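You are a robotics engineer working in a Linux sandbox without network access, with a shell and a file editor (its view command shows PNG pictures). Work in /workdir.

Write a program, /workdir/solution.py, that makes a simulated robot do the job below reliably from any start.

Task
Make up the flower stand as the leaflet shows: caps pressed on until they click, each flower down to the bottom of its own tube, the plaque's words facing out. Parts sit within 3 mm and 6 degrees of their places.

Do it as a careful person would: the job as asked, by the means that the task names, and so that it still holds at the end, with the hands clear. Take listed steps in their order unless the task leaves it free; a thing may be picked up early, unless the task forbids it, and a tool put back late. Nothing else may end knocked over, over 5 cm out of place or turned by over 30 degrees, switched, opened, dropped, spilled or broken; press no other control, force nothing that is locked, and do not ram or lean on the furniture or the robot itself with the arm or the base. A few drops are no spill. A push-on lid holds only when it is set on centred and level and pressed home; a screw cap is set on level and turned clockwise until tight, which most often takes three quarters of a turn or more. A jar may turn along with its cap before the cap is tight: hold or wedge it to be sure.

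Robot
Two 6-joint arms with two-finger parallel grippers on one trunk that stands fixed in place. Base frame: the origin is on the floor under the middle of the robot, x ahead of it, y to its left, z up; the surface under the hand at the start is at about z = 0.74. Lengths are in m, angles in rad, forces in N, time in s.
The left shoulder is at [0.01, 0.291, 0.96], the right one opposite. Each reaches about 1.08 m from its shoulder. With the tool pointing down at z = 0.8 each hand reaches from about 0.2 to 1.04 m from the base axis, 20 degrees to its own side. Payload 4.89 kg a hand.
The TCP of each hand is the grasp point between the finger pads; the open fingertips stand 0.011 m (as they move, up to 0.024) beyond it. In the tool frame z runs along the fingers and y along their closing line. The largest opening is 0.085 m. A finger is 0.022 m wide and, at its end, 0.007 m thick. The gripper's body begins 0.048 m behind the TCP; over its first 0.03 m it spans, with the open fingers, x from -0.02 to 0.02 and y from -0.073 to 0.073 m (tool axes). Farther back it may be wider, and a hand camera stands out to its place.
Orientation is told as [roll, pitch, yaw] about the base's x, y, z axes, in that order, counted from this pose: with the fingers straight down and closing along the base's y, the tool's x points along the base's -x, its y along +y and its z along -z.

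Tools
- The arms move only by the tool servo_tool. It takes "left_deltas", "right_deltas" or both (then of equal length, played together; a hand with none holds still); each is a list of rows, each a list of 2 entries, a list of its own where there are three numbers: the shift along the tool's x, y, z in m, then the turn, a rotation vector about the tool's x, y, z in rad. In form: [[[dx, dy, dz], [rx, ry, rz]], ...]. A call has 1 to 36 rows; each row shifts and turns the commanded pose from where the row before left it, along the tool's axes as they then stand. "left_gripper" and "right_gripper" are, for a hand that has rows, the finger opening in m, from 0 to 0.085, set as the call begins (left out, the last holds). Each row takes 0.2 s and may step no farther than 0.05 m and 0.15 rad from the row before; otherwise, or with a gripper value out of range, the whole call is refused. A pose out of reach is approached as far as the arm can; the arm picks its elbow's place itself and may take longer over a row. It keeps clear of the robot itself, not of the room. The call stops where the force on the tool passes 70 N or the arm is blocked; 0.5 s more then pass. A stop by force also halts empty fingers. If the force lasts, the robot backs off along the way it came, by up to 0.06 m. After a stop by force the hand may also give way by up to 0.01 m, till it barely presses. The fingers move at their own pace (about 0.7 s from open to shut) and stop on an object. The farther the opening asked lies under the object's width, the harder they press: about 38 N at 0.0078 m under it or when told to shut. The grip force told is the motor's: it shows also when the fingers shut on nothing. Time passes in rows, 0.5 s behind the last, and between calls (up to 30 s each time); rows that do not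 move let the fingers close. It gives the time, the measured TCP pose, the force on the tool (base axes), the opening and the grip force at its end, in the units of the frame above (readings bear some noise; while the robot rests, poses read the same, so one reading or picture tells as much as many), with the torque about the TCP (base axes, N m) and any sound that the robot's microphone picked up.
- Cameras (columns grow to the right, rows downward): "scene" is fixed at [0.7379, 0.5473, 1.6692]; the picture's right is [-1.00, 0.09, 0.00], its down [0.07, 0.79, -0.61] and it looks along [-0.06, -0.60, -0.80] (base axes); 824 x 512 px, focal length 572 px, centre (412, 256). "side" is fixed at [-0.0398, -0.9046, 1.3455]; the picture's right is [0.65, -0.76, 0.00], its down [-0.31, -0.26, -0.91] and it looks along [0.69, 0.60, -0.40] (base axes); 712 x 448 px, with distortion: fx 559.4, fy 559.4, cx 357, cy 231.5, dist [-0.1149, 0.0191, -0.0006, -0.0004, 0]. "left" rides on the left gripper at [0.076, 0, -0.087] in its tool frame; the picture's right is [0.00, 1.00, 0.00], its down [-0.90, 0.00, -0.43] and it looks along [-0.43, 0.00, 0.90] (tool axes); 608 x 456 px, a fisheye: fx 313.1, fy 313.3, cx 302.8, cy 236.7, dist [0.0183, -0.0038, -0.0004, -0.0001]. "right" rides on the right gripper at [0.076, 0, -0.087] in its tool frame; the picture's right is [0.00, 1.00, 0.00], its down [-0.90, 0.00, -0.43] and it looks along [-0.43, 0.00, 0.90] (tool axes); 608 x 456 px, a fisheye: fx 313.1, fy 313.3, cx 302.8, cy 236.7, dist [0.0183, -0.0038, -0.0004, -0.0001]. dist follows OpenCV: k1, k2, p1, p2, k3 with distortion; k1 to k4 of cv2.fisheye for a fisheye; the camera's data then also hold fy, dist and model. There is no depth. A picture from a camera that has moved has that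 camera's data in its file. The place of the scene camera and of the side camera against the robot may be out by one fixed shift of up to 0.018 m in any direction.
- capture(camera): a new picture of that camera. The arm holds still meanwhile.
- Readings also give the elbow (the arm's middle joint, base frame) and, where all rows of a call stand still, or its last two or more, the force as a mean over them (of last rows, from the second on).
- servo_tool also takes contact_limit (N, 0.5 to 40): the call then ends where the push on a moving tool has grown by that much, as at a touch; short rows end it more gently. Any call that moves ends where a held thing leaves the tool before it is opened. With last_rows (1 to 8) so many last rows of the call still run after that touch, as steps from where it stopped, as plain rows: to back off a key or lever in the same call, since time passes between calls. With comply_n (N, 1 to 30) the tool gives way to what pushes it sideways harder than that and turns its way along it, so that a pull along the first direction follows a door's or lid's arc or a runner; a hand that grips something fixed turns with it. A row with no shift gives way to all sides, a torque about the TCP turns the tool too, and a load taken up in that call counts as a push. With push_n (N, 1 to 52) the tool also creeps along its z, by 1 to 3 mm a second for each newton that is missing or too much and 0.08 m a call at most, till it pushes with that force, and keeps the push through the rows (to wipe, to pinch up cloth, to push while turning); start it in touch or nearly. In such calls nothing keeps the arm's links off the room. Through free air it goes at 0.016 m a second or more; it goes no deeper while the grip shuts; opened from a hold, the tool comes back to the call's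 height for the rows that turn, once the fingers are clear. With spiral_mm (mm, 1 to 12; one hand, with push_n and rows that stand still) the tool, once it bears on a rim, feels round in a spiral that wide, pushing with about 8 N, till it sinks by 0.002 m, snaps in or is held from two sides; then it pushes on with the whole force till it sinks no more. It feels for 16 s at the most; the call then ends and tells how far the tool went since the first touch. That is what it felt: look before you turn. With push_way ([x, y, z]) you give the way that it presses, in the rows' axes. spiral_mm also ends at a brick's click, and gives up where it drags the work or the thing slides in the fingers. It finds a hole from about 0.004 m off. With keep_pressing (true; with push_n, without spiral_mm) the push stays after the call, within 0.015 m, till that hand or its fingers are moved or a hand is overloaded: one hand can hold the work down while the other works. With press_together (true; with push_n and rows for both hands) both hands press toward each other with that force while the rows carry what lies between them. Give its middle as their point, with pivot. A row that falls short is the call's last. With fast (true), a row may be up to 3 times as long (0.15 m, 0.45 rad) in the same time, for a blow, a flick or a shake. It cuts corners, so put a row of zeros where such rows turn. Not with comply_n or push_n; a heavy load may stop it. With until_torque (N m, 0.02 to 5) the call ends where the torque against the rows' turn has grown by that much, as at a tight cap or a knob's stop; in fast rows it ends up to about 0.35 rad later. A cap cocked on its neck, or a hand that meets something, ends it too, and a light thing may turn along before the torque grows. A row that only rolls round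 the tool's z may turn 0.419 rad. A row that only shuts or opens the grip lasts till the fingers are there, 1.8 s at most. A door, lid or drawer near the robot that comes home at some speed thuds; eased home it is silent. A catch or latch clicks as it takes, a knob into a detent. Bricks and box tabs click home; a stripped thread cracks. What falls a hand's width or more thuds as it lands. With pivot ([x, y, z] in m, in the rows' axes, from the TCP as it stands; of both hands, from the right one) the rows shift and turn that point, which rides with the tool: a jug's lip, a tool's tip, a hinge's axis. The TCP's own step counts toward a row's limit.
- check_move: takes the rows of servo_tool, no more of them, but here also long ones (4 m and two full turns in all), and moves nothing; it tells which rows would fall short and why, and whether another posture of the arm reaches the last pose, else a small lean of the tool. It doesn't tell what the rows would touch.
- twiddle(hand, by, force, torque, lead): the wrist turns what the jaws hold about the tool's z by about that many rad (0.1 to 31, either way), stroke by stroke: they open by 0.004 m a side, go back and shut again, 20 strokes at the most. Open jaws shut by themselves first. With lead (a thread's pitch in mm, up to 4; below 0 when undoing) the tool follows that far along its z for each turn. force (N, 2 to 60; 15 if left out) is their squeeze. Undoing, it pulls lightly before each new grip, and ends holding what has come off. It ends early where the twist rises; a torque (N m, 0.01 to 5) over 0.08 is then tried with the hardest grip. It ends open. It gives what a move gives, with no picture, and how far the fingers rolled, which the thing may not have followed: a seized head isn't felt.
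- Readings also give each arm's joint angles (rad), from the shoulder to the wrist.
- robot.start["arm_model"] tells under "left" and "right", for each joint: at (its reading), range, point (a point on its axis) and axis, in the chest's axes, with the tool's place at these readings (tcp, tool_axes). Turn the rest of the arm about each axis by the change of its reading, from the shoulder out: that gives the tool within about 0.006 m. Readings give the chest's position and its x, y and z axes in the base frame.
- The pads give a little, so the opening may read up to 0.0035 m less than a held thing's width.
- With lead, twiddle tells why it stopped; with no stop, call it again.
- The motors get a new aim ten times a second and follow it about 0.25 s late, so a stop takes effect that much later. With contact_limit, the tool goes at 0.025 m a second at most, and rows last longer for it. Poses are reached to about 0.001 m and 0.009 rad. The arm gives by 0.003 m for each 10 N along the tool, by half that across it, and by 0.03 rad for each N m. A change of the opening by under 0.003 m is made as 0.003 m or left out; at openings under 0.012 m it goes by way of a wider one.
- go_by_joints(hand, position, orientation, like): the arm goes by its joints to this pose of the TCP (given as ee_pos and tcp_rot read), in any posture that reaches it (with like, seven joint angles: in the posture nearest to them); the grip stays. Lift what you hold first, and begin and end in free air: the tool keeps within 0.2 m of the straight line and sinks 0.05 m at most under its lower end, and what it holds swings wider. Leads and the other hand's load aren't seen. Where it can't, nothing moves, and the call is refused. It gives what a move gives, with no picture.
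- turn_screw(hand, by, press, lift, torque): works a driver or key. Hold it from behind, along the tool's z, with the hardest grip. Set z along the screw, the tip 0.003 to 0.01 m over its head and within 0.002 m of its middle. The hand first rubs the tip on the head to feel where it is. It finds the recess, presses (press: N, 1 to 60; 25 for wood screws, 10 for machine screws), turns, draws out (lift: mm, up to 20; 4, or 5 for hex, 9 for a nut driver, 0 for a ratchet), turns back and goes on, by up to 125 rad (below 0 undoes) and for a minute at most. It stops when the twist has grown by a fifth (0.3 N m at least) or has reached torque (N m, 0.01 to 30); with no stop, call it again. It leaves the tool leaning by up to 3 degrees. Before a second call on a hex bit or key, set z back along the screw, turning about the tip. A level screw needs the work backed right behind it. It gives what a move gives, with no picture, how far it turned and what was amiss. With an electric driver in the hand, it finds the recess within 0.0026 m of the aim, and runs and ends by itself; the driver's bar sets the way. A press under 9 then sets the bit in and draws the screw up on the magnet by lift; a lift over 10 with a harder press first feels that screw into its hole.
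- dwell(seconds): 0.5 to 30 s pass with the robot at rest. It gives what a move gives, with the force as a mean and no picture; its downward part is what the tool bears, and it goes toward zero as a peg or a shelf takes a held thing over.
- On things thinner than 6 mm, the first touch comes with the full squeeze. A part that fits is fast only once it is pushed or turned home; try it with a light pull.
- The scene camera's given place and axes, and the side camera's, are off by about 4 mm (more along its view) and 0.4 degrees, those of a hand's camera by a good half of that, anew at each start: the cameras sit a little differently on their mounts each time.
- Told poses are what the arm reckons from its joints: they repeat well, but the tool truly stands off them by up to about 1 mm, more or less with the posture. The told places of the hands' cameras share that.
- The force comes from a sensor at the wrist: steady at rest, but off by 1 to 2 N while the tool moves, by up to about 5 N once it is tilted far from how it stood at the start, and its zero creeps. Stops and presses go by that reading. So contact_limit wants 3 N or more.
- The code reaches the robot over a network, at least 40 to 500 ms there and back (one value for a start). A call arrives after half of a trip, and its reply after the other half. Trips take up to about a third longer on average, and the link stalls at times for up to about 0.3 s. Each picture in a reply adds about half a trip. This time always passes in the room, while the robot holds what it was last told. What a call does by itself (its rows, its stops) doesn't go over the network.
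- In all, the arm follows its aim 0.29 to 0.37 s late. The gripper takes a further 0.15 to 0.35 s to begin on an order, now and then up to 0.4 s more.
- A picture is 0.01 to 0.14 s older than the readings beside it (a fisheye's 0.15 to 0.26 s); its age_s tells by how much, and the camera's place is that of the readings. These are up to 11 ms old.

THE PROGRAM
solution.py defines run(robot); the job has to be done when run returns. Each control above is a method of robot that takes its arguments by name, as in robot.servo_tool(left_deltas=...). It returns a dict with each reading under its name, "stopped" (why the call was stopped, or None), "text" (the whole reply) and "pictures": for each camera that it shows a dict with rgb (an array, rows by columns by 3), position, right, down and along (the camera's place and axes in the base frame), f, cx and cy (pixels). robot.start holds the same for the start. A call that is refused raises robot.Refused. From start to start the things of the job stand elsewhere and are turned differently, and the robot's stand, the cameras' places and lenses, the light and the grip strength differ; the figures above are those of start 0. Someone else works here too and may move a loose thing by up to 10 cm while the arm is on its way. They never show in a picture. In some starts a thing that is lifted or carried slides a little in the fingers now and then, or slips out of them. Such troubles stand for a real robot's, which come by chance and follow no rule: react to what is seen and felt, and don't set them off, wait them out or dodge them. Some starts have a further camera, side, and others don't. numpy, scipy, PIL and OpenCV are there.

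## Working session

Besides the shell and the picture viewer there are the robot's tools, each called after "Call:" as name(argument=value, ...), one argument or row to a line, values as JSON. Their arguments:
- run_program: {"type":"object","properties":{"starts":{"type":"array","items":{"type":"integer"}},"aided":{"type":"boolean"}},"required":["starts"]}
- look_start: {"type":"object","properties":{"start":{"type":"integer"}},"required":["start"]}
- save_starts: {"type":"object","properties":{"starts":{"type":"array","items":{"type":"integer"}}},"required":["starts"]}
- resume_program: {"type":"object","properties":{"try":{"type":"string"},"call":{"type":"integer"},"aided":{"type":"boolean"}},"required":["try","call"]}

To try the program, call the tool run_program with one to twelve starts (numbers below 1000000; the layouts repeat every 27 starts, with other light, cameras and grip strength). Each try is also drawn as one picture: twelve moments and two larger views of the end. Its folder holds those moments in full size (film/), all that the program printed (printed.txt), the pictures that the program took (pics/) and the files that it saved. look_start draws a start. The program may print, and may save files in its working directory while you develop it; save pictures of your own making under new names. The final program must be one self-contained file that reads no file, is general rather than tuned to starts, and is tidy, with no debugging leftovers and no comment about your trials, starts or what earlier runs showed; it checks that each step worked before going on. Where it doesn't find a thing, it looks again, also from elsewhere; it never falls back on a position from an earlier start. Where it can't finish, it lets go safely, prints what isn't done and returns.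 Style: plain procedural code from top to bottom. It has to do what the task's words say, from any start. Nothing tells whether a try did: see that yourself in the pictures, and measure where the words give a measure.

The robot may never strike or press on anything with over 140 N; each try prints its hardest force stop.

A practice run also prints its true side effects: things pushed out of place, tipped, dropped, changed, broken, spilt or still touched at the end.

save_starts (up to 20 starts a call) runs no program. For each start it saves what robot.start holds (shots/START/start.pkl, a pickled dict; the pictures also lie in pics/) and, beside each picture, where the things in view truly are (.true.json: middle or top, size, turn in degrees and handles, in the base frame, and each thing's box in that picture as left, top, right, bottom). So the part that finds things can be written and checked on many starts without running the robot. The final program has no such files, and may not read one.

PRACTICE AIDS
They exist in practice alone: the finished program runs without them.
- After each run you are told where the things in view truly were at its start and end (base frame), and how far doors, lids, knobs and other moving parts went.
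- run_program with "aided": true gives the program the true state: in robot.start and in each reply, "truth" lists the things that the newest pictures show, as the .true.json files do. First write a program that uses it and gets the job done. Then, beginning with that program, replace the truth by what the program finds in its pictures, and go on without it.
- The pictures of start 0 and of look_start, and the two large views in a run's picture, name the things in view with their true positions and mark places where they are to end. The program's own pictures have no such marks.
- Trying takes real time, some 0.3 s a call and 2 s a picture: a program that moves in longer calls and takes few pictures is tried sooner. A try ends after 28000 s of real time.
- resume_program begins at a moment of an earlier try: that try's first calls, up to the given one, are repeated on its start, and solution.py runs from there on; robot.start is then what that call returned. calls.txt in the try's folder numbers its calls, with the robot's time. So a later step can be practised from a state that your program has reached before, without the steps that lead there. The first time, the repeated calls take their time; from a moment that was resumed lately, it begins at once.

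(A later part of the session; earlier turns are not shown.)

```bash
cd /workdir; sed -n 1,400p src/h_handle.py
```

```text
# ------------------------------------------------------------------ picking up and putting down

def inspect(hand, thing, pick):
    """Looks at a thing from three places over the pick pose and fits its pose anew."""
    kind, views = thing['kind'], []
    for sideways in ((0.06, 0.04), (-0.06, -0.04), (0.0,)):
        poses = [raised(hand, shift(*way * distance + pick[:3, 1] * y) @ pick, 0.0)
                 for way in (UP, -pick[:3, 2], unit(UP - EX - pick[:3, 2])) for distance in (0.07, 0.1, 0.14) for y in sideways]
        T = next((T for T in poses if ease(hand, T) > 0 and min(room_gap(hand, T), room_to_grip(T)) > 0.012), None)
        if T is not None:
            travel(hand, T)
            open_wide(hand)
            views.append(look(hand))
    if not views:
        raise Trouble('no room to look at the %s' % kind)
    others = solids_of([other for other in S['things'] if other is not thing])
    rough = () if kind in ('plaque', 'tube') else (10, 5)
    guesses = [thing['T']] + [thing['T'] @ turn(x=np.pi)] * int(kind == 'tube' and thing['T'][2, 2] < 0.7)
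    fits = [fit(kind, T, views, freedom(kind, 0.002, 0.03), rough, (4, 2.5, 1.5), others) for T in guesses]
    if kind == 'plaque' and thing['T'][2, 2] < 0.95:
        fits.append(fit_fallen(guesses, views))
    if kind in ('post', 'cap') and fits[0][1] < 0.6:  # it may rest in another way than it seemed from afar
        fits += [fit(kind, at_height(placed(turn(z=yaw) @ rest, thing['T'][:3, 3]), TABLE + height), views, freedom(kind, 0.005, 0.2),
                     (10, 6, 4), (4, 2.5, 1.5), others) for rest, height in resting_poses(kind) for yaw in np.arange(6) * np.pi / 6]
    T, support = max(fits, key=lambda item: item[1])
    print('  look', kind, [round(s, 2) for _, s in fits], (np.array(apart(T, thing['T'])) * 1000).round(1))
    if support < 0.4 or apart(T, thing['T'])[0] > 0.02:
        raise Trouble('the %s is not where it was seen' % kind)
    thing['T'] = facing_front(T, S['views'] + views) if kind == 'plaque' else level_frame(kind, T)
    for view in views:
        carve(view, 0.18)


def grip_is_right(hand, kind, width):
    """Whether the fingers have come to rest on a part of this width."""
    over = opening(hand) - pinch(kind, width)
    if kind in FLOWERS:
        return -0.0025 < over < 0.002 and reading(hand, 'gripper_force') > 2
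    return -0.004 < over < (0.016 if kind == 'cap' else 0.003) and opening(hand) > 0.001


def still_held(hand):
    held = S['held'][hand]
    return bool(held) and grip_is_right(hand, held['kind'], held['width'])


def squared(kind, in_hand):
    """A part's pose in the tool's frame once the pads have turned and centred it between them."""
    closing = in_hand[1, :3]
    face = unit(closing * (1, 1, 0)) if SHAPES[kind]['barrel'] else np.round(closing)
    spot = apply(inv(in_hand), (0, 0, 0.015))
    spot = spot * UP if SHAPES[kind]['barrel'] else spot - face * (spot @ face)
    in_hand = shift(*apply(in_hand, spot) * (1, 0, 1)) @ swing(in_hand[:3, :3] @ face, EY) @ placed(in_hand, np.zeros(3)) @ shift(*-spot)
    return frame(in_hand[:3, 3], in_hand[:3, 2], EY) if SHAPES[kind]['barrel'] else in_hand


def note_hold(hand, kind, T, width):
    """Notes that a hand has closed on the part at T."""
    in_hand = squared(kind, inv(measured(hand)) @ T)
    S['held'][hand] = dict(kind=kind, in_hand=in_hand, as_taken=in_hand, width=width)


def close_on(hand, kind, width):
    """Closes the fingers on a part; tells whether they have it."""
    if kind not in FLOWERS:
        set_grip(hand, width - 0.008 if kind == 'plaque' and width > 0.05 else 0.0)
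        return grip_is_right(hand, kind, width)
    if width > 0.02:  # on a flower's head, in steps until the fingers press lightly
        for stage in np.arange(width - 0.003, 0.022, -0.0035):
            set_grip(hand, stage)
            print('  stage', round(stage * 1000, 1), round(opening(hand) * 1000, 1), reading(hand, 'gripper_force'))
            if reading(hand, 'gripper_force') > 1.4:
                return True
        return False
    for stage in STEM_GRIP[opening(hand) < STEM_GRIP[0] + 0.005:]:
        if reading(hand, 'gripper_force') > 3 and opening(hand) > 0.0065:
            return False
        set_grip(hand, stage)
    play({hand: [S['aim'][hand]] * 2})
    return grip_is_right(hand, kind, width)


def still_there(hand, thing):
    """Whether one more picture shows a thing at its listed place."""
    kind, view = thing['kind'], look(hand)
    others = solids_of([other for other in S['things'] if other is not thing])
    shown = len(find_edges(view, SHAPES[kind], thing['T'], 3, False, others))
    support = fit(kind, thing['T'], [view], freedom(kind, 0.001, 0.01), (), (6, 4, 2.5), others)[1]
    print('  there', shown, round(support, 2))
    return shown < 20 or support > (0.55 if kind == 'rail' else 0.3)


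def reach_for(hand, thing, plan):
    """Brings the open fingers round a thing and closes them. Tells whether they have it; if not, they draw back."""
    kind, pick, way = thing['kind'], plan['pick'], plan['way']
    print('  plan', hand, round(plan['cost'], 2), pick[:3, 3].round(3), round(np.degrees(angle(pick[:3, 2], -UP))), round(plan['opening'], 3), way.round(1))
    before = shift(*0.04 * way) @ pick
    if kind in FLOWERS:
        set_grip(hand, 0.0)  # from shut, the fingers go to small openings most exactly
    set_grip(hand, plan['opening'])
    travel(hand, before)
    settle(hand, before, np.zeros(3), 0.0008)
    if feel(hand, ((pick - measured(hand))[:3, 3] @ way) * way, 5, 0.005):
        play({hand: [shift(*0.001 * way) @ S['aim'][hand]]})
    if (measured(hand) - pick)[:3, 3] @ way < 0.004 and still_there(hand, thing):
        if lowest(pick, hand_boxes(plan['width'])[:2]) < TABLE and kind == 'plaque':
            play({hand: [shift(z=-0.002) @ S['aim'][hand]]})  # the fingertips bear on the table, so they do not ride up its thin edges
        taken = close_on(hand, kind, plan['width'])
        print('  grip', round(opening(hand) * 1000, 1), reading(hand, 'gripper_force'))
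        if taken:
            return True
        set_grip(hand, plan['opening'])
    straight(hand, before)
    return False


def lift(hand):
    """Lifts what was just taken: straight up, unless the leaflet or the arm's reach is in the way. Tells whether it came free."""
    path = steps(S['aim'][hand], shift(z=0.05) @ S['aim'][hand], 0.005)
    swept = np.vstack([apply(P, box_points(boxes, 0.01)) for T in path[2:] for P, boxes in robot_solids(hand, T)])
    if ease(hand, path[-1]) < -0.1 or any(box_distance(apply(inv(T), swept), boxes).min() < 0.002 for T, boxes in solids_of(loose('leaflet'))):
        path = climb_out(hand, path[0])
        print('  climb', len(path))
    return not play({hand: path}, contact_limit=10)


def pick_up(thing, plan, slot):
    """Looks at a thing closely, takes it and lifts it. Gives the hand."""
    kind, hand = thing['kind'], plan['hand']
    park(OTHER[hand])
    for _ in range(3):
        S['tried'].append((hand, plan['pick']))
        inspect(hand, thing, plan['pick'])
        plan = plan_move(thing, slot, [hand]) or plan_move(thing, None, [hand])
        if not plan:
            raise Trouble('no way to take hold of the %s' % kind)
        if reach_for(hand, thing, plan):
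            break
    else:
        raise Trouble('the %s is not in the fingers' % kind)
    note_hold(hand, kind, thing['T'], plan['width'])
    drop_from_list(thing)
    gather_obstacles()
    if not lift(hand):
        let_go(hand)
        raise Trouble('the %s does not come free' % kind)
    if not still_held(hand):
        raise Trouble('the %s has left the fingers' % kind)
    return hand


def holder():
    return next((hand for hand in HANDS if S['held'][hand]), None)


def by_its_ends(hand):
    """Whether a hand holds the plaque by its ends."""
    return S['held'][hand]['width'] > 0.06


def part_pose(hand):
    return measured(hand) @ S['held'][hand]['in_hand']


def let_go(hand):
    """Opens the fingers a little and draws the hand back."""
    width = S['held'][hand]['width']
    S['held'][hand] = None
    set_grip(hand, min(WIDE, width + 0.012))
    straight(hand, S['aim'][hand] @ shift(z=-0.045), 0.012)


def put_down(hand):
    """Lays the held part down on a free piece of the table."""
    kind = S['held'][hand]['kind']
    put = plan_put(hand, None)
    if put is None:
        raise Trouble('no place to put the %s down' % kind)
    print('  put down', put[:3, 3].round(3), round(np.degrees(angle(put[:3, 2], -UP))))
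    travel(hand, shift(z=0.03) @ put)
    feel(hand, -0.03 * UP, 3)
    T = part_pose(hand)
    let_go(hand)
    if kind == 'cap':
        T = shift(*T[:2, 3], TABLE + 0.007)
    account_for(kind, T)
    gather_obstacles()


def distance_from(thing, T, boxes):
    return box_distance(apply(inv(T) @ thing['T'], SHAPES[thing['kind']]['skin']), boxes).min()


def make_room(T, boxes, reach, spare):
    """Sets aside the nearest loose part within reach of the posed boxes, but none of the kind spare. Tells whether it did."""
    things = [thing for kind in PARTS if kind not in ('tube', 'plaque', spare) for thing in loose(kind)]
    for thing in sorted(things, key=lambda thing: distance_from(thing, T, boxes)):
        plan = plan_move(thing, None) if distance_from(thing, T, boxes) < reach else None
        if plan:
            print('  aside', thing['kind'])
            put_down(pick_up(thing, plan, None))
            return True
    return False


def drag(hand, length):
    """Takes the hand back just over the table, by the length or as far as any way is clear."""
    T, paths = S['aim'][hand], []
    least = min(room_gap(hand, T), 0.008) - 0.001
    for veer in (0.0, -0.25, 0.25, -0.5, 0.5):
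        back = apply(turn(z=veer), unit(-T[:3, 2] * (1, 1, 0)))
        path = steps(T, shift(*length * (back + 0.05 * UP)) @ T, 0.005)
        paths.append([T, *itertools.takewhile(lambda P: ease(hand, P) > 0 and room_gap(hand, P) >= least, path)])
    end = max(paths, key=len)[-1]
    for _ in range(3):
        try:
            play({hand: steps(S['aim'][hand], end, 0.005)}, contact_limit=8)
            return
        except Trouble as trouble:  # a head that has only turned between the pads is still held
            print('TROUBLE', trouble, reading(hand, 'gripper_force'))
            if reading(hand, 'gripper_force') < 1:
                return


def draw_out(thing):
    """Drags a flower whose stem is out of reach some way into the open by its head, and looks anew. Tells whether it could try."""
    plan = plan_by_head(thing)
    if plan:
        park(OTHER[plan['hand']])
        inspect(plan['hand'], thing, plan['pick'])
        plan = plan_by_head(thing)
    if not plan:
        return False
    hand = plan['hand']
    if not plan['opening']:
        set_grip(hand, 0.0)
        travel(hand, shift(*0.05 * plan['way']) @ plan['pick'])
        feel(hand, -0.05 * plan['way'], 5, 0.005)
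        feel(hand, -0.01 * UP, 3, 0.003)
    if not plan['opening'] or reach_for(hand, thing, plan):
        drop_from_list(thing)
        gather_obstacles()
        drag(hand, 0.1 if plan['opening'] else 0.06)
        print('  drawn', (measured(hand) - plan['pick'])[:3, 3].round(3), reading(hand, 'gripper_force'))
        set_grip(hand, plan['opening'])
    survey()
    return True


def nudge(thing):
    """Slides a part that is hemmed in some way into the open under a light press, and looks anew. Tells whether it could try."""
    plan = plan_nudge(thing) if thing['kind'] != 'tube' or thing['T'][2, 2] < 0.7 else None
    if plan:
        hand, pose, way = plan
        print('  nudge', pose[:3, 3].round(3), way.round(3))
        park(OTHER[hand])
        set_grip(hand, 0.0)
        travel(hand, shift(z=0.03) @ pose)
        if feel(hand, -0.036 * UP, 3, 0.003):
            play({hand: [shift(z=-0.001) @ S['aim'][hand]]})
            print('  bears', reading(hand, 'force'))
            feel(hand, way, 10)
            print('  slid', reading(hand, 'force'))
        feel(hand, 0.04 * UP, 10)
        survey()
    return bool(plan)


def set_out():
    """Lays down anew, in the open, the parts that would be hard to get at once the stand is in the way."""
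    for kind, slot in {entry[0]: slot for slot, entry in enumerate(SLOTS)}.items():
        for thing in loose(kind) if kind in ('rail', 'cap', *FLOWERS) else ():
            listed = S['things']
            S['things'] = listed + [dict(kind=SLOTS[k][0], T=seat(k), slot=k) for k in range(slot)]
            later = plan_move(thing, None)
            S['things'] = listed
            now = None if later and later['cost'] < 0.5 else plan_move(thing, None)
            if now and (not later or later['cost'] > now['cost'] + 0.4):
                print('  early', kind, round(now['cost'], 2), later and round(later['cost'], 2))
                put_down(pick_up(thing, now, None))


def best_plan(kind, slot):
    """The loose part of a kind that is best taken next, with its plan; one that lies on the stand comes first."""
    plans = [(thing, plan) for thing in loose(kind) if (plan := plan_move(thing, slot))]
    return min(plans, key=lambda item: item[1]['cost'] - 9 * (distance_from(item[0], base_pose(), ENVELOPE) < 0.004), default=None)


def fetch(slot):
    """Takes a part for the slot in a hold that lets it go in. What is in the way, or lies badly, is laid down anew first."""
    kind, relaid = SLOTS[slot][0], False
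    for _ in range(7):
        if not loose(kind):
            raise Trouble('no loose %s was found' % kind)
        if make_room(base_pose(), ENVELOPE, 0.004, kind):
            continue
        goal, choice = slot, best_plan(kind, slot)
        if not choice:
            if relaid and make_room(base_pose(), ENVELOPE, 0.07, kind):
                continue
            goal, choice = None, best_plan(kind, None)
        if not choice:
            if any(make_room(thing['T'], SHAPES[kind]['boxes'], 0.06, kind) for thing in loose(kind)):
                continue
            if kind in FLOWERS and draw_out(loose(kind)[0]) or any(nudge(thing) for thing in loose(kind)):
                continue
            raise Trouble('no way to take hold of the %s' % kind)
        doubtful = kind == 'cap' and choice[0]['T'][2, 3] > TABLE + 0.011
        hand = pick_up(*choice, goal)
        if by_its_ends(hand) or not doubtful and plan_put(hand, slot) is not None:
            return hand
        put_down(hand)
        relaid = True
    raise Trouble('no hold was found that lets the %s go in' % kind)


# ------------------------------------------------------------------ measuring a part over its place

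def mate_of(slot):
    """The fitted part that the part for this slot goes into, unless that is the base."""
    kind, place = SLOTS[slot][:2]
    wanted = {'tube': 'rail', 'cap': 'tube', **dict.fromkeys(FLOWERS, 'cap')}.get(kind)
    return next((in_slot(k) for k, entry in enumerate(SLOTS) if entry[0] == wanted and entry[1][0] in (place[0], 0)), None)


def leading_end(kind):
    """The middle of the end that goes in first, in the frame of the part as it is to stand."""
    return SHAPES[kind]['boxes'][:, 0, 2].min() * UP


def nearest_alike(kind, goal, T):
    """Of the poses that look like goal, the one nearest to T."""
    if SHAPES[kind]['barrel']:
        return placed(swing(T[:3, 2], goal[:3, 2]) @ T, goal[:3, 3])
    return min((goal @ F for F in SHAPES[kind]['alike']), key=lambda G: apart(G, T)[1])


def standing(leave_out=None):
    return solids_of([thing for thing in S['things'] if thing['kind'] != 'base' and thing is not leave_out])


def views_on_base(part):
    """A picture from each hand, with its pose set right by what it shows of the base; none if the base has gone.

    The stand is taken to be where the hand that holds a part sees it.
    """
    views = [look(hand) for hand in HANDS]
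    seen = {view['hand']: fit('base', base_pose(), [view], [0.0015] * 3 + [0.002, 0.002, 0.01], (), (6, 3, 2, 1.5), standing() + part)
            for view in views}
    print('  base', [(round(s, 2), ((T - base_pose())[:3, 3] * 1000).round(1).tolist()) for T, s in seen.values()])
    judge = holder() if holder() and seen[holder()][1] > 0.6 else max(HANDS, key=lambda hand: seen[hand][1])
    best, support = seen[judge]
    if support < 0.5:
        return []
    if judge == holder() or apart(best, base_pose())[0] > 0.003 or apart(best, base_pose())[1] > 0.01:
        shift_stand(frame(np.r_[best[:2, 3], base_pose()[2, 3]], UP, best[:3, 1]))
    return [dict(view, tool=base_pose() @ inv(T) @ view['tool']) if support > 0.4 else view
            for view, (T, support) in zip(views, seen.values())]


def watch(hand, target, level, solids, ahead=()):
    """Brings a hand's camera to where it sees a place past the solids, looking as nearly along level as it can.

    Tells whether there is such a view.
    """
    level = unit(level * (1, 1, 0))
    spots = target + 0.012 * np.array([UP, 2 * UP, UP + np.cross(level, UP), UP - np.cross(level, UP), 0.3 * UP])

    def rate(eye):
        sight = eye - target
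        return (3 * norm(sight) + 1.5 * (1 - abs(unit(sight) @ level)) ** 2
                + hidden(eye, spots + 0.028 * unit(sight), solids).mean())

    path = viewpoint(hand, target, rate, (0.18, 0.22, 0.27, 0.33), ahead)
    if path is None:
        print('  no watcher')
        return False
    move(hand, path)
    if room_to_grip(path[-1]) > 0.012 and arms_gap(hand, path[-1]) > 0.04:
        open_wide(hand)
    return True


def bloom_offset(kind, T, views):
    """How much higher than in the pose T the pictures show a flower's head; None if they do not show it."""
    head = SHAPES[kind]['boxes'][2]
    points = box_points(head[None], 0.004, False)
    points = apply(T, points[norm((points - head.mean(0)) / (head[1] - head[0])) < 0.52])
    views = [view for view in views if shows(view, 'usable', points).mean() > 0.8]
    heights = np.arange(-0.03, 0.12, 0.002)
    shares = sum(shows(view, kind, points + heights[:, None, None] * UP).mean(1) for view in views)
    if not views or shares.max() < 0.3 * len(views):
        return None
    print('  bloom', len(views), round(shares.max() / len(views), 2), round(1000 * heights[shares > 0.9 * shares.max()].mean(), 1))
    return heights[shares > 0.9 * shares.max()].mean()


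def fit_in_hand(hand, views):
```

```bash
cd /workdir; sed -n 400,800p src/h_handle.py; cat dev/debug.py
```

```text
def fit_in_hand(hand, views):
    """Fits the held part's pose to the views. The pads leave it free only to slide and to pivot between them."""
    held, tool = S['held'][hand], measured(hand)
    kind, closing = held['kind'], np.abs(held['in_hand'][1, :3]) > 0.7
    sigma = np.r_[np.where(closing, 0.001, 0.003), np.where(closing, 0.05, 0.008)]
    sigma[5] = 1e-6 if SHAPES[kind]['barrel'] else sigma[5]
    rough = () if kind in ('plaque', 'tube') else (14, 7)

    def fitted(in_hand):
        return fit(kind, tool @ in_hand, views, sigma, rough, (5, 3, 2, 1.5), standing())

    guess = tool @ held['in_hand']
    T, support = fitted(held['as_taken'])
    if kind == 'rail':
        spans, enough = (np.arange(-0.104, 0.11, 0.008), (0,), (0, -0.1, 0.1)), 0.72
    else:
        spans, enough = ((0, -0.006, 0.006), (0, 0.006, 0.012), (0, -0.1, 0.1, -0.2, 0.2)), 0.62
    slides = [shift(z=z + 0.015) @ turn(y=pivot) @ shift(x, 0, -0.015) for x, z, pivot in itertools.product(*spans)]
    for others, lead in (([np.eye(4)], 0.03), (slides, 0.08)):
        other, more = max((fitted(D @ held['in_hand']) for D in others), key=lambda item: item[1])
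        if more > support + lead:
            T, support = other, more
        if support > enough:
            break
    print('  measure', round(support, 2), (inv(guess) @ T)[:3, 3].round(4) * 1000, rotvec(inv(guess) @ T).round(4) * 1000)
    if support < 0.3:
        raise Trouble('the %s does not show in the fingers' % kind)
    held['in_hand'] = inv(tool) @ T


def measure(hand, slot):
    """Looks with both cameras at the held part over its place. Updates how it sits in the hand; gives its goal."""
    kind, mate = SLOTS[slot][0], mate_of(slot)
    if not still_held(hand):
        raise Trouble('the %s has left the fingers' % kind)
    part = [(part_pose(hand), SHAPES[kind]['boxes'])]
    views = views_on_base(part)
    if not views:
        raise Trouble('the base is not where it was')
    goal = seat(slot)
    if mate:
        guess = nearest_alike(mate['kind'], seat(mate['slot']), mate['T'])
        mate['T'], s = fit(mate['kind'], guess, views, freedom(mate['kind'], 0.001, 0.01), (), (4, 2.5, 1.5), standing(mate) + part)
        mouth = apply(mate['T'], (0, 0, SHAPES[mate['kind']]['boxes'][0, 1, 2]))
        if kind == 'tube':
            mouth = apply(nearest_alike('rail', mate['T'], base_pose()), (SLOTS[slot][1][0], 0, 0))
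        print('  mate', round(s, 2), ((mouth - goal[:3, 3]) * 1000).round(1).tolist()[:2])
        goal = placed(goal, np.r_[mouth[:2], goal[2, 3]])
    if kind != 'cap' or opening(hand) > 0.028:  # a squashed cap has not its own outline
        fit_in_hand(hand, views)
    return nearest_alike(kind, goal, part_pose(hand))


def hand_over(hand):
    """Passes the plaque, held by its ends, to the other hand, which reads it and takes it by its top. Gives that hand."""
    other, held = OTHER[hand], S['held'][hand]
    travel(hand, plan_hand_over(hand)[0])
    watch(other, part_pose(hand)[:3, 3], part_pose(hand)[:3, 1], robot_solids(hand, measured(hand))[:1])
    views = [look(hand), look(other)]
    fit_in_hand(hand, views)
    print('  words', [round(float(words_seen(part_pose(hand) @ turn(*np.pi * axis), views)), 2) for axis in (0 * UP, UP, EX, EY)])
    held['in_hand'] = held['as_taken'] = max((held['in_hand'], held['in_hand'] @ turn(y=np.pi)), key=lambda P: words_seen(measured(hand) @ P, views))
    set_grip(other, 0.03)
    offer, grip = plan_hand_over(hand)
    print('  offer', offer[:3, 3].round(3), offer[:3, 2].round(2), offer[:3, 0].round(2))
    travel(hand, offer)
    take = part_pose(hand) @ grip
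    path = route(other, take @ shift(z=-0.1))
    if path is None:
        raise Trouble('no clear way for the %s hand' % other)
    set_grip(other, 0.03)
    move(other, path + steps(take @ shift(z=-0.1), take @ shift(z=-0.035), 0.02))
    if feel(other, 0.035 * take[:3, 2], 4, 0.005) or not close_on(other, 'plaque', 0.003):
        set_grip(other, 0.03)
        straight(other, take @ shift(z=-0.1), 0.02)
        raise Trouble('the plaque was not passed over')
    print('  passed', round(opening(other) * 1000, 1), reading(hand, 'force'), reading(other, 'force'))
    note_hold(other, 'plaque', part_pose(hand), 0.003)
    let_go(hand)
    straight(hand, S['aim'][hand] @ shift(z=-0.04))
    return other


# ------------------------------------------------------------------ fitting a part into its place

def corner_first(hand, goal, across):
    """Starts the plaque into its slot: a corner dips in and slides to the slot's side and end; the rest follows."""
    in_hand = S['held'][hand]['in_hand']
    side = -np.sign(goal[:3, 1] @ (S['aim'][OTHER[hand]] - goal)[:3, 3])
    corner = np.array([-0.035, 0.0015 * side, -0.026])

    def pose(x, y, z, tip, lean):
        place = corner + np.array([x, side * y, z]) / 1000 + (0, across, HOLE_DEPTH)
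        return goal @ shift(*place) @ turn(x=-side * lean) @ turn(y=-tip) @ shift(*-corner) @ inv(in_hand)

    settle(hand, pose(4, -1.4, 4, 0.09, 0.2), apply(in_hand, corner), 0.0004)
    feel(hand, -0.007 * UP, 3, 0.003)
    z = np.clip(1000 * (apply(inv(goal) @ part_pose(hand), corner)[2] - corner[2] - HOLE_DEPTH) + 0.4, -1, 0)
    play({hand: [pose(4, y, z - 2, 0.09, 0.2) for y in (-1.4, -0.4, 0.6, 1.6, 2.6, 2.6)]
          + [pose(4, 2.6, z - 2 - 2.5 * share, 0.09, 0.2 - 0.2 * share) for share in np.r_[1:7, 6] / 6]
          + [pose(x, 0, z - 4.5, 0.09, 0) for x in (4, 2, 0, -1.8, -1.8)]
          + [pose(-1.8, 0, z - 4.5, tip, 0) for tip in (0.07, 0.05, 0.03, 0.015, 0, 0)] + [pose(0, 0, z - 5, 0, 0)]})


def lower(hand, goal, floor):
    """Lowers the held part until it bears or is at the height floor over its goal; tells whether it is in."""
    kind = S['held'][hand]['kind']
    well_in = 0.015 if kind in FLOWERS else 0.005 if kind == 'cap' else 0.008
    for step in range(3):
        touched = feel(hand, (goal[2, 3] + floor - part_pose(hand)[2, 3]) * UP, 7 if kind == 'plaque' or step else 4, 0.003)
        left = part_pose(hand)[2, 3] - goal[2, 3]
        print('  lower', touched, round(left * 1000, 1), reading(hand, 'force'), round(opening(hand) * 1000, 1))
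        if not touched or S['clicked'] or left < (well_in if step or kind in ('cap', *FLOWERS) else 0.003):
            return True
        if kind in ('post', 'rail', 'tube') and well_in < left < 0.03 and step < 2:
            play({hand: [S['aim'][hand]]}, push_n=6, spiral_mm=2, push_way=(-S['aim'][hand][2, :3]).tolist())
            print('  spiral', (S['reading']['stopped'] or '')[30:70])
        elif step or kind in FLOWERS:
            break
    return False


def hover(hand, T):
    """Takes the held part to a pose just over its place, minding a touch."""
    lifted = at_height(T, max(T[2, 3], S['aim'][hand][2, 3]))
    straight(hand, lifted, 0.01)
    if feel(hand, (T - lifted)[:3, 3], 5, 0.005):
        play({hand: [shift(z=0.004) @ S['aim'][hand]] * 2})


def bring(hand, slot):
    """Brings the held part over its place, and the other hand's camera to where it sees both."""
    kind, _, depth = SLOTS[slot]
    short, mouth = shortfall(kind, inv(S['held'][hand]['in_hand'])), seat(slot)[:3, 3] + leading_end(kind) + depth * UP
    for _ in range(3):
        put = plan_put(hand, slot)
        if put is None:
            raise Trouble('the %s cannot go in as it is held' % kind)
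        print('  put', round(np.degrees(angle(put[:3, 2], -UP))), round(short * 1000))
        travel(hand, shift(z=depth + 0.022 - short) @ put)
        if watch(OTHER[hand], mouth, put[:3, 1], robot_solids(hand, S['aim'][hand])[:1] + standing(),
                 [put, shift(z=depth / 2) @ put, put @ shift(z=-0.045)]):
            return
        S['blind'].append((hand, put))


def insert(hand, slot):
    """Brings the held part over its place and lowers it in."""
    held = S['held'][hand]
    kind, _, depth = SLOTS[slot]
    bring(hand, slot)
    goal = measure(hand, slot)
    hover(hand, shift(z=depth + 0.005) @ goal @ inv(held['in_hand']))
    ring = [(0.0008 * math.cos(a), 0.0008 * math.sin(a)) for a in np.arange(5) * 0.8 * np.pi]
    for k, (dx, dy) in enumerate([(0, 0), (0, 0)] + ring):
        goal = measure(hand, slot)
        above = shift(dx, dy, depth + 0.004) @ goal @ inv(held['in_hand'])
        S['begun'] = True
        if kind == 'plaque':
            corner_first(hand, goal, (0, -0.0012, 0.0012)[k % 3])
        else:
            spots = goal[:3, 3] + leading_end(kind) + {'tube': [0 * UP, 0.06 * UP], 'rail': np.outer(MORTISES, goal[:3, 0])}.get(kind, 0 * UP)
            settle(hand, above, apply(held['in_hand'] @ inv(goal), spots), 0.0006 if kind in ('rail', *FLOWERS) else 0.0003)
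        if lower(hand, goal, shortfall(kind, inv(held['in_hand'])) if kind in FLOWERS else -0.003):
            if kind not in ('post', 'plaque') or abs(part_pose(hand)[2, 3] - goal[2, 3]) < 0.002:
                return
            if measure(hand, slot)[2, 3] > part_pose(hand)[2, 3] - 0.008:  # else it has only slid in the fingers
                return
        play({hand: [shift(z=0.002) @ S['aim'][hand]] * 2})
        if feel(hand, max(0.001, above[2, 3] + 0.001 - S['aim'][hand][2, 3]) * UP, 6, 0.005):
            return  # it sticks in its hole, so it is pressed home rather than pulled out
    raise Trouble('the %s does not go in' % kind)


def press_on(kind, T):
    """Presses on top of a part with shut fingertips; on a cap harder each time, until it clicks."""
    forces = (25, 40, 52) if kind == 'cap' else (3,) if kind in FLOWERS else (12,)
    for x in (-0.121, 0.121) if kind == 'rail' else (0.0,):
        spot = apply(T, (x, 0, 0)) + (SHAPES[kind]['boxes'][:, 1, 2].max() + fingertip(0.0) + 0.015) * UP
        poses = np.array([placed(turn(z=k * np.pi / 2) @ base_pose() @ DOWNWARD, spot) for k in ((0, 2) if kind == 'rail' else range(4))])
        ways = {hand: clearest(hand, ranked(hand, poses, 0.1), [0.0], 0.03) for hand in HANDS}
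        hand = min(HANDS, key=lambda hand: ways[hand][0] + 3 * norm(S['aim'][hand][:3, 3] - spot))
        above = ways[hand][1]
        if above is None:
            return
        travel(hand, above)
        set_grip(hand, 0.0)
        settle(hand, above, np.zeros(3), 0.0008)
        for force in forces:
            if force > 40:
                play({hand: [S['aim'][hand]] * 10}, push_n=force)
                S['aim'][hand] = at_height(above, measured(hand)[2, 3])
            elif not feel(hand, (above[2, 3] - 0.045 - S['aim'][hand][2, 3]) * UP, force, 0.003):
                break
            print('  press', force, S['clicked'], round(1000 * (measured(hand)[2, 3] - above[2, 3]), 1))
            if S['clicked']:
                break
        straight(hand, above)


def find_at_seat(thing, slot):
    """Looks with both cameras for a part in its slot or a little over it. Gives its pose, or None."""
    kind, views = thing['kind'], views_on_base([])
    if not views:
        return None
    if kind in FLOWERS:
        offset = bloom_offset(kind, seat(slot), views)
        return None if offset is None else shift(z=offset * (offset > 0.008)) @ seat(slot)
    fits = [fit(kind, shift(z=z) @ seat(slot), views, freedom(kind, 0.002, 0.03), (), (4, 2, 1.5), standing(thing)) for z in (0, 0.006, 0.012)]
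    T, support = max(fits, key=lambda item: item[1] + 0.1 * (item is fits[0]))
    print('  seated', [round(s, 2) for _, s in fits], ((T - seat(slot))[:3, 3] * 1000).round(1), round(np.degrees(angle(T[:3, 2], UP)), 1))
    if support < (0.52 if kind == 'tube' else 0.58):
        return None
    return facing_front(T, views) if kind == 'plaque' else T


def lying_at(slot):
    """The loose parts of the slot's kind that are listed upright in it, or just over it."""
    kind, goal = SLOTS[slot][0], seat(slot)
    return [thing for thing in loose(kind) if norm((thing['T'] - goal)[:2, 3]) < 0.01 and abs(thing['T'][2, 2]) > 0.9
            and abs(thing['T'][2, 3] - goal[2, 3]) < 0.02]


def seated(slot, in_view):
    """Whether a part sits in its slot. One that stands proud, or a cap that has not clicked, is pressed home first."""
    kind = SLOTS[slot][0]
    thing = in_slot(slot) or next(iter(lying_at(slot)), None) or account_for(kind, seat(slot))
    fast = S['clicked'] or kind != 'cap'
    for k in range(4):
        gather_obstacles()
        top = apply(thing['T'], SHAPES[kind]['boxes'][-1].mean(0))
        for hand in HANDS if k or not in_view else ():
            watch(hand, top, (turn(z=0.8 * SIDE[hand] + 0.4 * k) @ base_pose())[:3, 1], standing(thing))
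        T = find_at_seat(thing, slot)
        if T is not None:
            thing['T'] = T
            distance, tilt = apart(T, nearest_alike(kind, seat(slot), T))
            gather_obstacles()
            if distance < 0.0028 and T[2, 3] < seat(slot)[2, 3] + 0.0022 and tilt < 0.09 and fast:
                thing['slot'] = slot
                break
            press_on(kind, T)
            fast = True
    S['begun'] = False
    return thing['slot'] == slot


def fill(slot):
    """Fits a part into a slot, fetching it unless a hand holds it already."""
    kind = SLOTS[slot][0]
    S['clicked'] = False
    if not holder() and lying_at(slot) and seated(slot, False):
        return
    hand = holder() or fetch(slot)
    if by_its_ends(hand):
        hand = hand_over(hand)
    insert(hand, slot)
    if kind == 'cap' and not S['clicked']:
        feel(hand, -0.016 * UP, 25, 0.002)
        print('  press', S['clicked'], reading(hand, 'force'))
    if kind in FLOWERS and (bloom_offset(kind, part_pose(hand), [look(OTHER[hand])]) or 0.0) > 0.015:
        raise Trouble('the %s has slid in the fingers' % kind)
    let_go(hand)
    if not seated(slot, True):
        raise Trouble('the %s does not sit in its place' % kind)


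# ------------------------------------------------------------------ the job

def back_off(hand):
    """Lifts a hand clear of whatever it was at. A part that sticks, or a cap that has clicked, is left where it is."""
    held = S['held'][hand]
    if held and still_held(hand) and not S['clicked']:
        if room_gap(hand, S['aim'][hand]) > 0.01:
            return
        play({hand: [shift(z=0.002) @ measured(hand)] * 2})
        if not feel(hand, (0.11 if held['kind'] in ('tube', *FLOWERS) else 0.04) * UP, 8, 0.005):
            return
    if held:
        S['held'][hand] = None
        set_grip(hand, min(WIDE, max(held['width'], opening(hand)) + 0.012))
    if S['things'] and (held or room_gap(hand, S['aim'][hand]) < 0.01):
        play({hand: [measured(hand) @ shift(z=-0.003)] * 2})
        feel(hand, -0.04 * S['aim'][hand][:3, 2], 10, 0.005)


def recover(slot, attempt):
    """Gets ready for another attempt: with the part kept in hand if that is likely to help, else from a new look at the table."""
    near = S['begun'] or loose('base') and any(S['held'][hand] and norm((part_pose(hand) - seat(slot))[:2, 3]) < 0.03 for hand in HANDS)
    for hand in HANDS:
        back_off(hand)
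    kind, hand = SLOTS[slot][0], holder()
    if hand and attempt % 3 and S['held'][hand]['kind'] == kind and (not S['begun'] or kind in ('tube', 'plaque')):
        park(hand)
        find_base_again(OTHER[hand])
    elif hand:
        S['begun'] = False
        put_down(hand)
        survey()
    elif not (near and seated(slot, False)):
        survey()


def work_on(slot):
    """Tries until the slot is filled; tells whether it is."""
    S['tried'], S['blind'] = [], []
    for attempt in range(7):
        try:
            if attempt or not loose('base'):
                recover(slot, attempt)
            if slot in (0, 2) and attempt < 4 and not holder():
                set_out()
            if attempt == 3 and not in_slot(slot) and not check_under(slot):
                return False
            if not in_slot(slot):
                fill(slot)
            if SLOTS[slot][0] == 'tube' and SLOTS[slot + 1][0] == 'cap':
                seated(mate_of(slot)['slot'], False)  # the tubes may have drawn the rail up
            S['clicked'] = False
            return True
        except Trouble as trouble:
            print('TROUBLE', trouble)
    return False


def check_under(slot):
    """Checks once more what the part for this slot goes into or onto, and sets it right; tells whether the work can go on."""
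    kind = SLOTS[slot][0]
    if kind == 'tube':
        seated(mate_of(slot)['slot'], False)
    for other in {'rail': [0, 1], 'cap': [slot - len(SOCKETS)]}.get(kind, []):
        in_slot(other)['slot'] = None
        if not work_on(other):
            return False
    return True


def clear_hands():
    """Lays down what is still held and takes both hands to their resting places."""
    for hand in sorted(HANDS, key=lambda hand: not S['held'][hand]):
        try:
            if S['held'][hand]:
                back_off(hand)
            if S['held'][hand]:
                put_down(hand)
        except Trouble:
            drop_gently(hand)
        try:
            park(hand)
        except Trouble as trouble:
            print('Not done: parking, as', trouble)


def drop_gently(hand):
    """Lowers what a hand holds until it bears on something, and lets go there."""
    try:
        feel(hand, (TABLE - measured(hand)[2, 3]) * UP, 3, 0.005)
        if S['held'][hand]:
            let_go(hand)
    except Trouble as trouble:
        print('Not done: letting go, as', trouble)


def prepare(robot):
    S.update(robot=robot, reading=robot.start, things=[], scenery={}, calibrated=False, begun=False, clicked=False, held=dict.fromkeys(HANDS),
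             tints={hand: [] for hand in HANDS}, offsets={hand: [] for hand in HANDS}, mount={hand: np.eye(4) for hand in HANDS})
    S['aim'] = {hand: measured(hand) for hand in HANDS}


def run(robot):
    prepare(robot)
    for slot, (kind, _, _) in enumerate(SLOTS):
        if not work_on(slot):
            if kind not in FLOWERS:
                break
            clear_hands()
    if S['things']:
        clear_hands()
    left = [kind for slot, (kind, _, _) in enumerate(SLOTS) if not in_slot(slot)]
    print('Not done: ' + ', '.join(left) if left else 'The flower stand is made up.')


# ---- development only
import pickle, traceback, copy, builtins, glob as _glob, time as _time
_LOG = dict(views=[], fits=[], lines=[], snaps={}, calls=0)
_make_view, _fit, _run, _print, _fill, _prepare = make_view, fit, run, builtins.print, fill, prepare
_RESUME = None
def print(*a):
    _LOG['lines'].append(' '.join(str(x) for x in a).replace('np.float64', ''))
def make_view(hand, picture, tool, solids):
    v = _make_view(hand, picture, tool, solids); v['id'] = len(_LOG['views'])
    _LOG['views'].append(dict(hand=hand, cam={k: x for k, x in picture.items() if k != 'rgb'}, tool=tool, solids=solids, tints=copy.deepcopy(S['tints'][hand][:12]), line=len(_LOG['lines'])))
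    return v
def fit(kind, guess, views, sigma, rough=(), fine=(3, 2, 1.5), solids=()):
    T, s = _fit(kind, guess, views, sigma, rough, fine, solids)
    _LOG['fits'].append(dict(kind=kind, guess=guess, T=T, support=s, views=[(v['id'], v['tool']) for v in views], sigma=sigma, rough=rough, fine=fine, solids=solids, mount=dict(S['mount']), line=len(_LOG['lines'])))
    return T, s
def _snap():
    d = {k: v for k, v in S.items() if k not in ('robot', 'obstacles', 'votes', 'empty', 'seen', 'reading', 'views', 'dbg', 'scenery')}
    d = copy.deepcopy(d); d['reading'] = {k: v for k, v in S['reading'].items() if k != 'pictures'}
    d['empty'] = np.packbits(S['empty']); d['seen'] = np.packbits(S['seen'] > 1)
    return d
def fill(slot, *a):
    n = _LOG['calls']; _LOG['snaps'][n] = _snap()
    print('FILL', slot, SLOTS[slot][0], 'call', n, 't', round(S['reading']['time']))
    return _fill(slot, *a)
class _Counted:
    def __init__(s, robot): s.r = robot; s.start = robot.start; s.Refused = robot.Refused
    def __getattr__(s, name):
        def call(**k):
            _LOG['calls'] += 1
            r = getattr(s.r, name)(**k)
            if name == 'servo_tool':
                _LOG.setdefault('moves', []).append(dict(call=_LOG['calls'], line=len(_LOG['lines']), rows={h: len(k.get(h + '_deltas', [])) for h in HANDS}, opts={a: b for a, b in k.items() if 'deltas' not in a}, aim=dict(S['aim']), r={a: b for a, b in r.items() if a != 'pictures'}))
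            return r
        return call
def prepare(robot):
    if not _RESUME:
        return _prepare(robot)
    d = pickle.load(open('/workdir/runs/' + _RESUME[0] + '/log.pkl', 'rb'))['snaps'][_RESUME[1]]
    S.update(d); n = np.prod(CELLS); _LOG['calls'] = _RESUME[1]
    S['scenery'] = pickle.load(open('/workdir/runs/' + _RESUME[0] + '/log.pkl', 'rb')).get('scenery', {})
    S.update(robot=robot, views=[], empty=np.unpackbits(d['empty'])[:n].reshape(CELLS) > 0, seen=np.unpackbits(d['seen'])[:n].reshape(CELLS) * 2, votes={c: np.zeros(CELLS, np.uint8) for c in VOTED})
    gather_obstacles()
def run(robot):
    try:
        _run(_Counted(robot))
    except Exception:
        print('CRASH', traceback.format_exc()[-900:])
    _LOG['state'] = _snap() if 'empty' in S else None
    _LOG['scenery'] = S.get('scenery', {})
    pickle.dump(_LOG, open('log.pkl', 'wb'))
    open('log.txt', 'w').write('\n'.join('%d %s' % x for x in enumerate(_LOG['lines'])) + '\n')
    _print('placed', sum(t['slot'] is not None for t in S['things']), 'cpu', round(_time.process_time()), 'MB', __import__('resource').getrusage(0).ru_maxrss // 1024, '|', ' | '.join(l[:200] for l in _LOG['lines'] if l.startswith(('TROUBLE', 'CRASH', 'Not ', 'no click')))[:700])
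```

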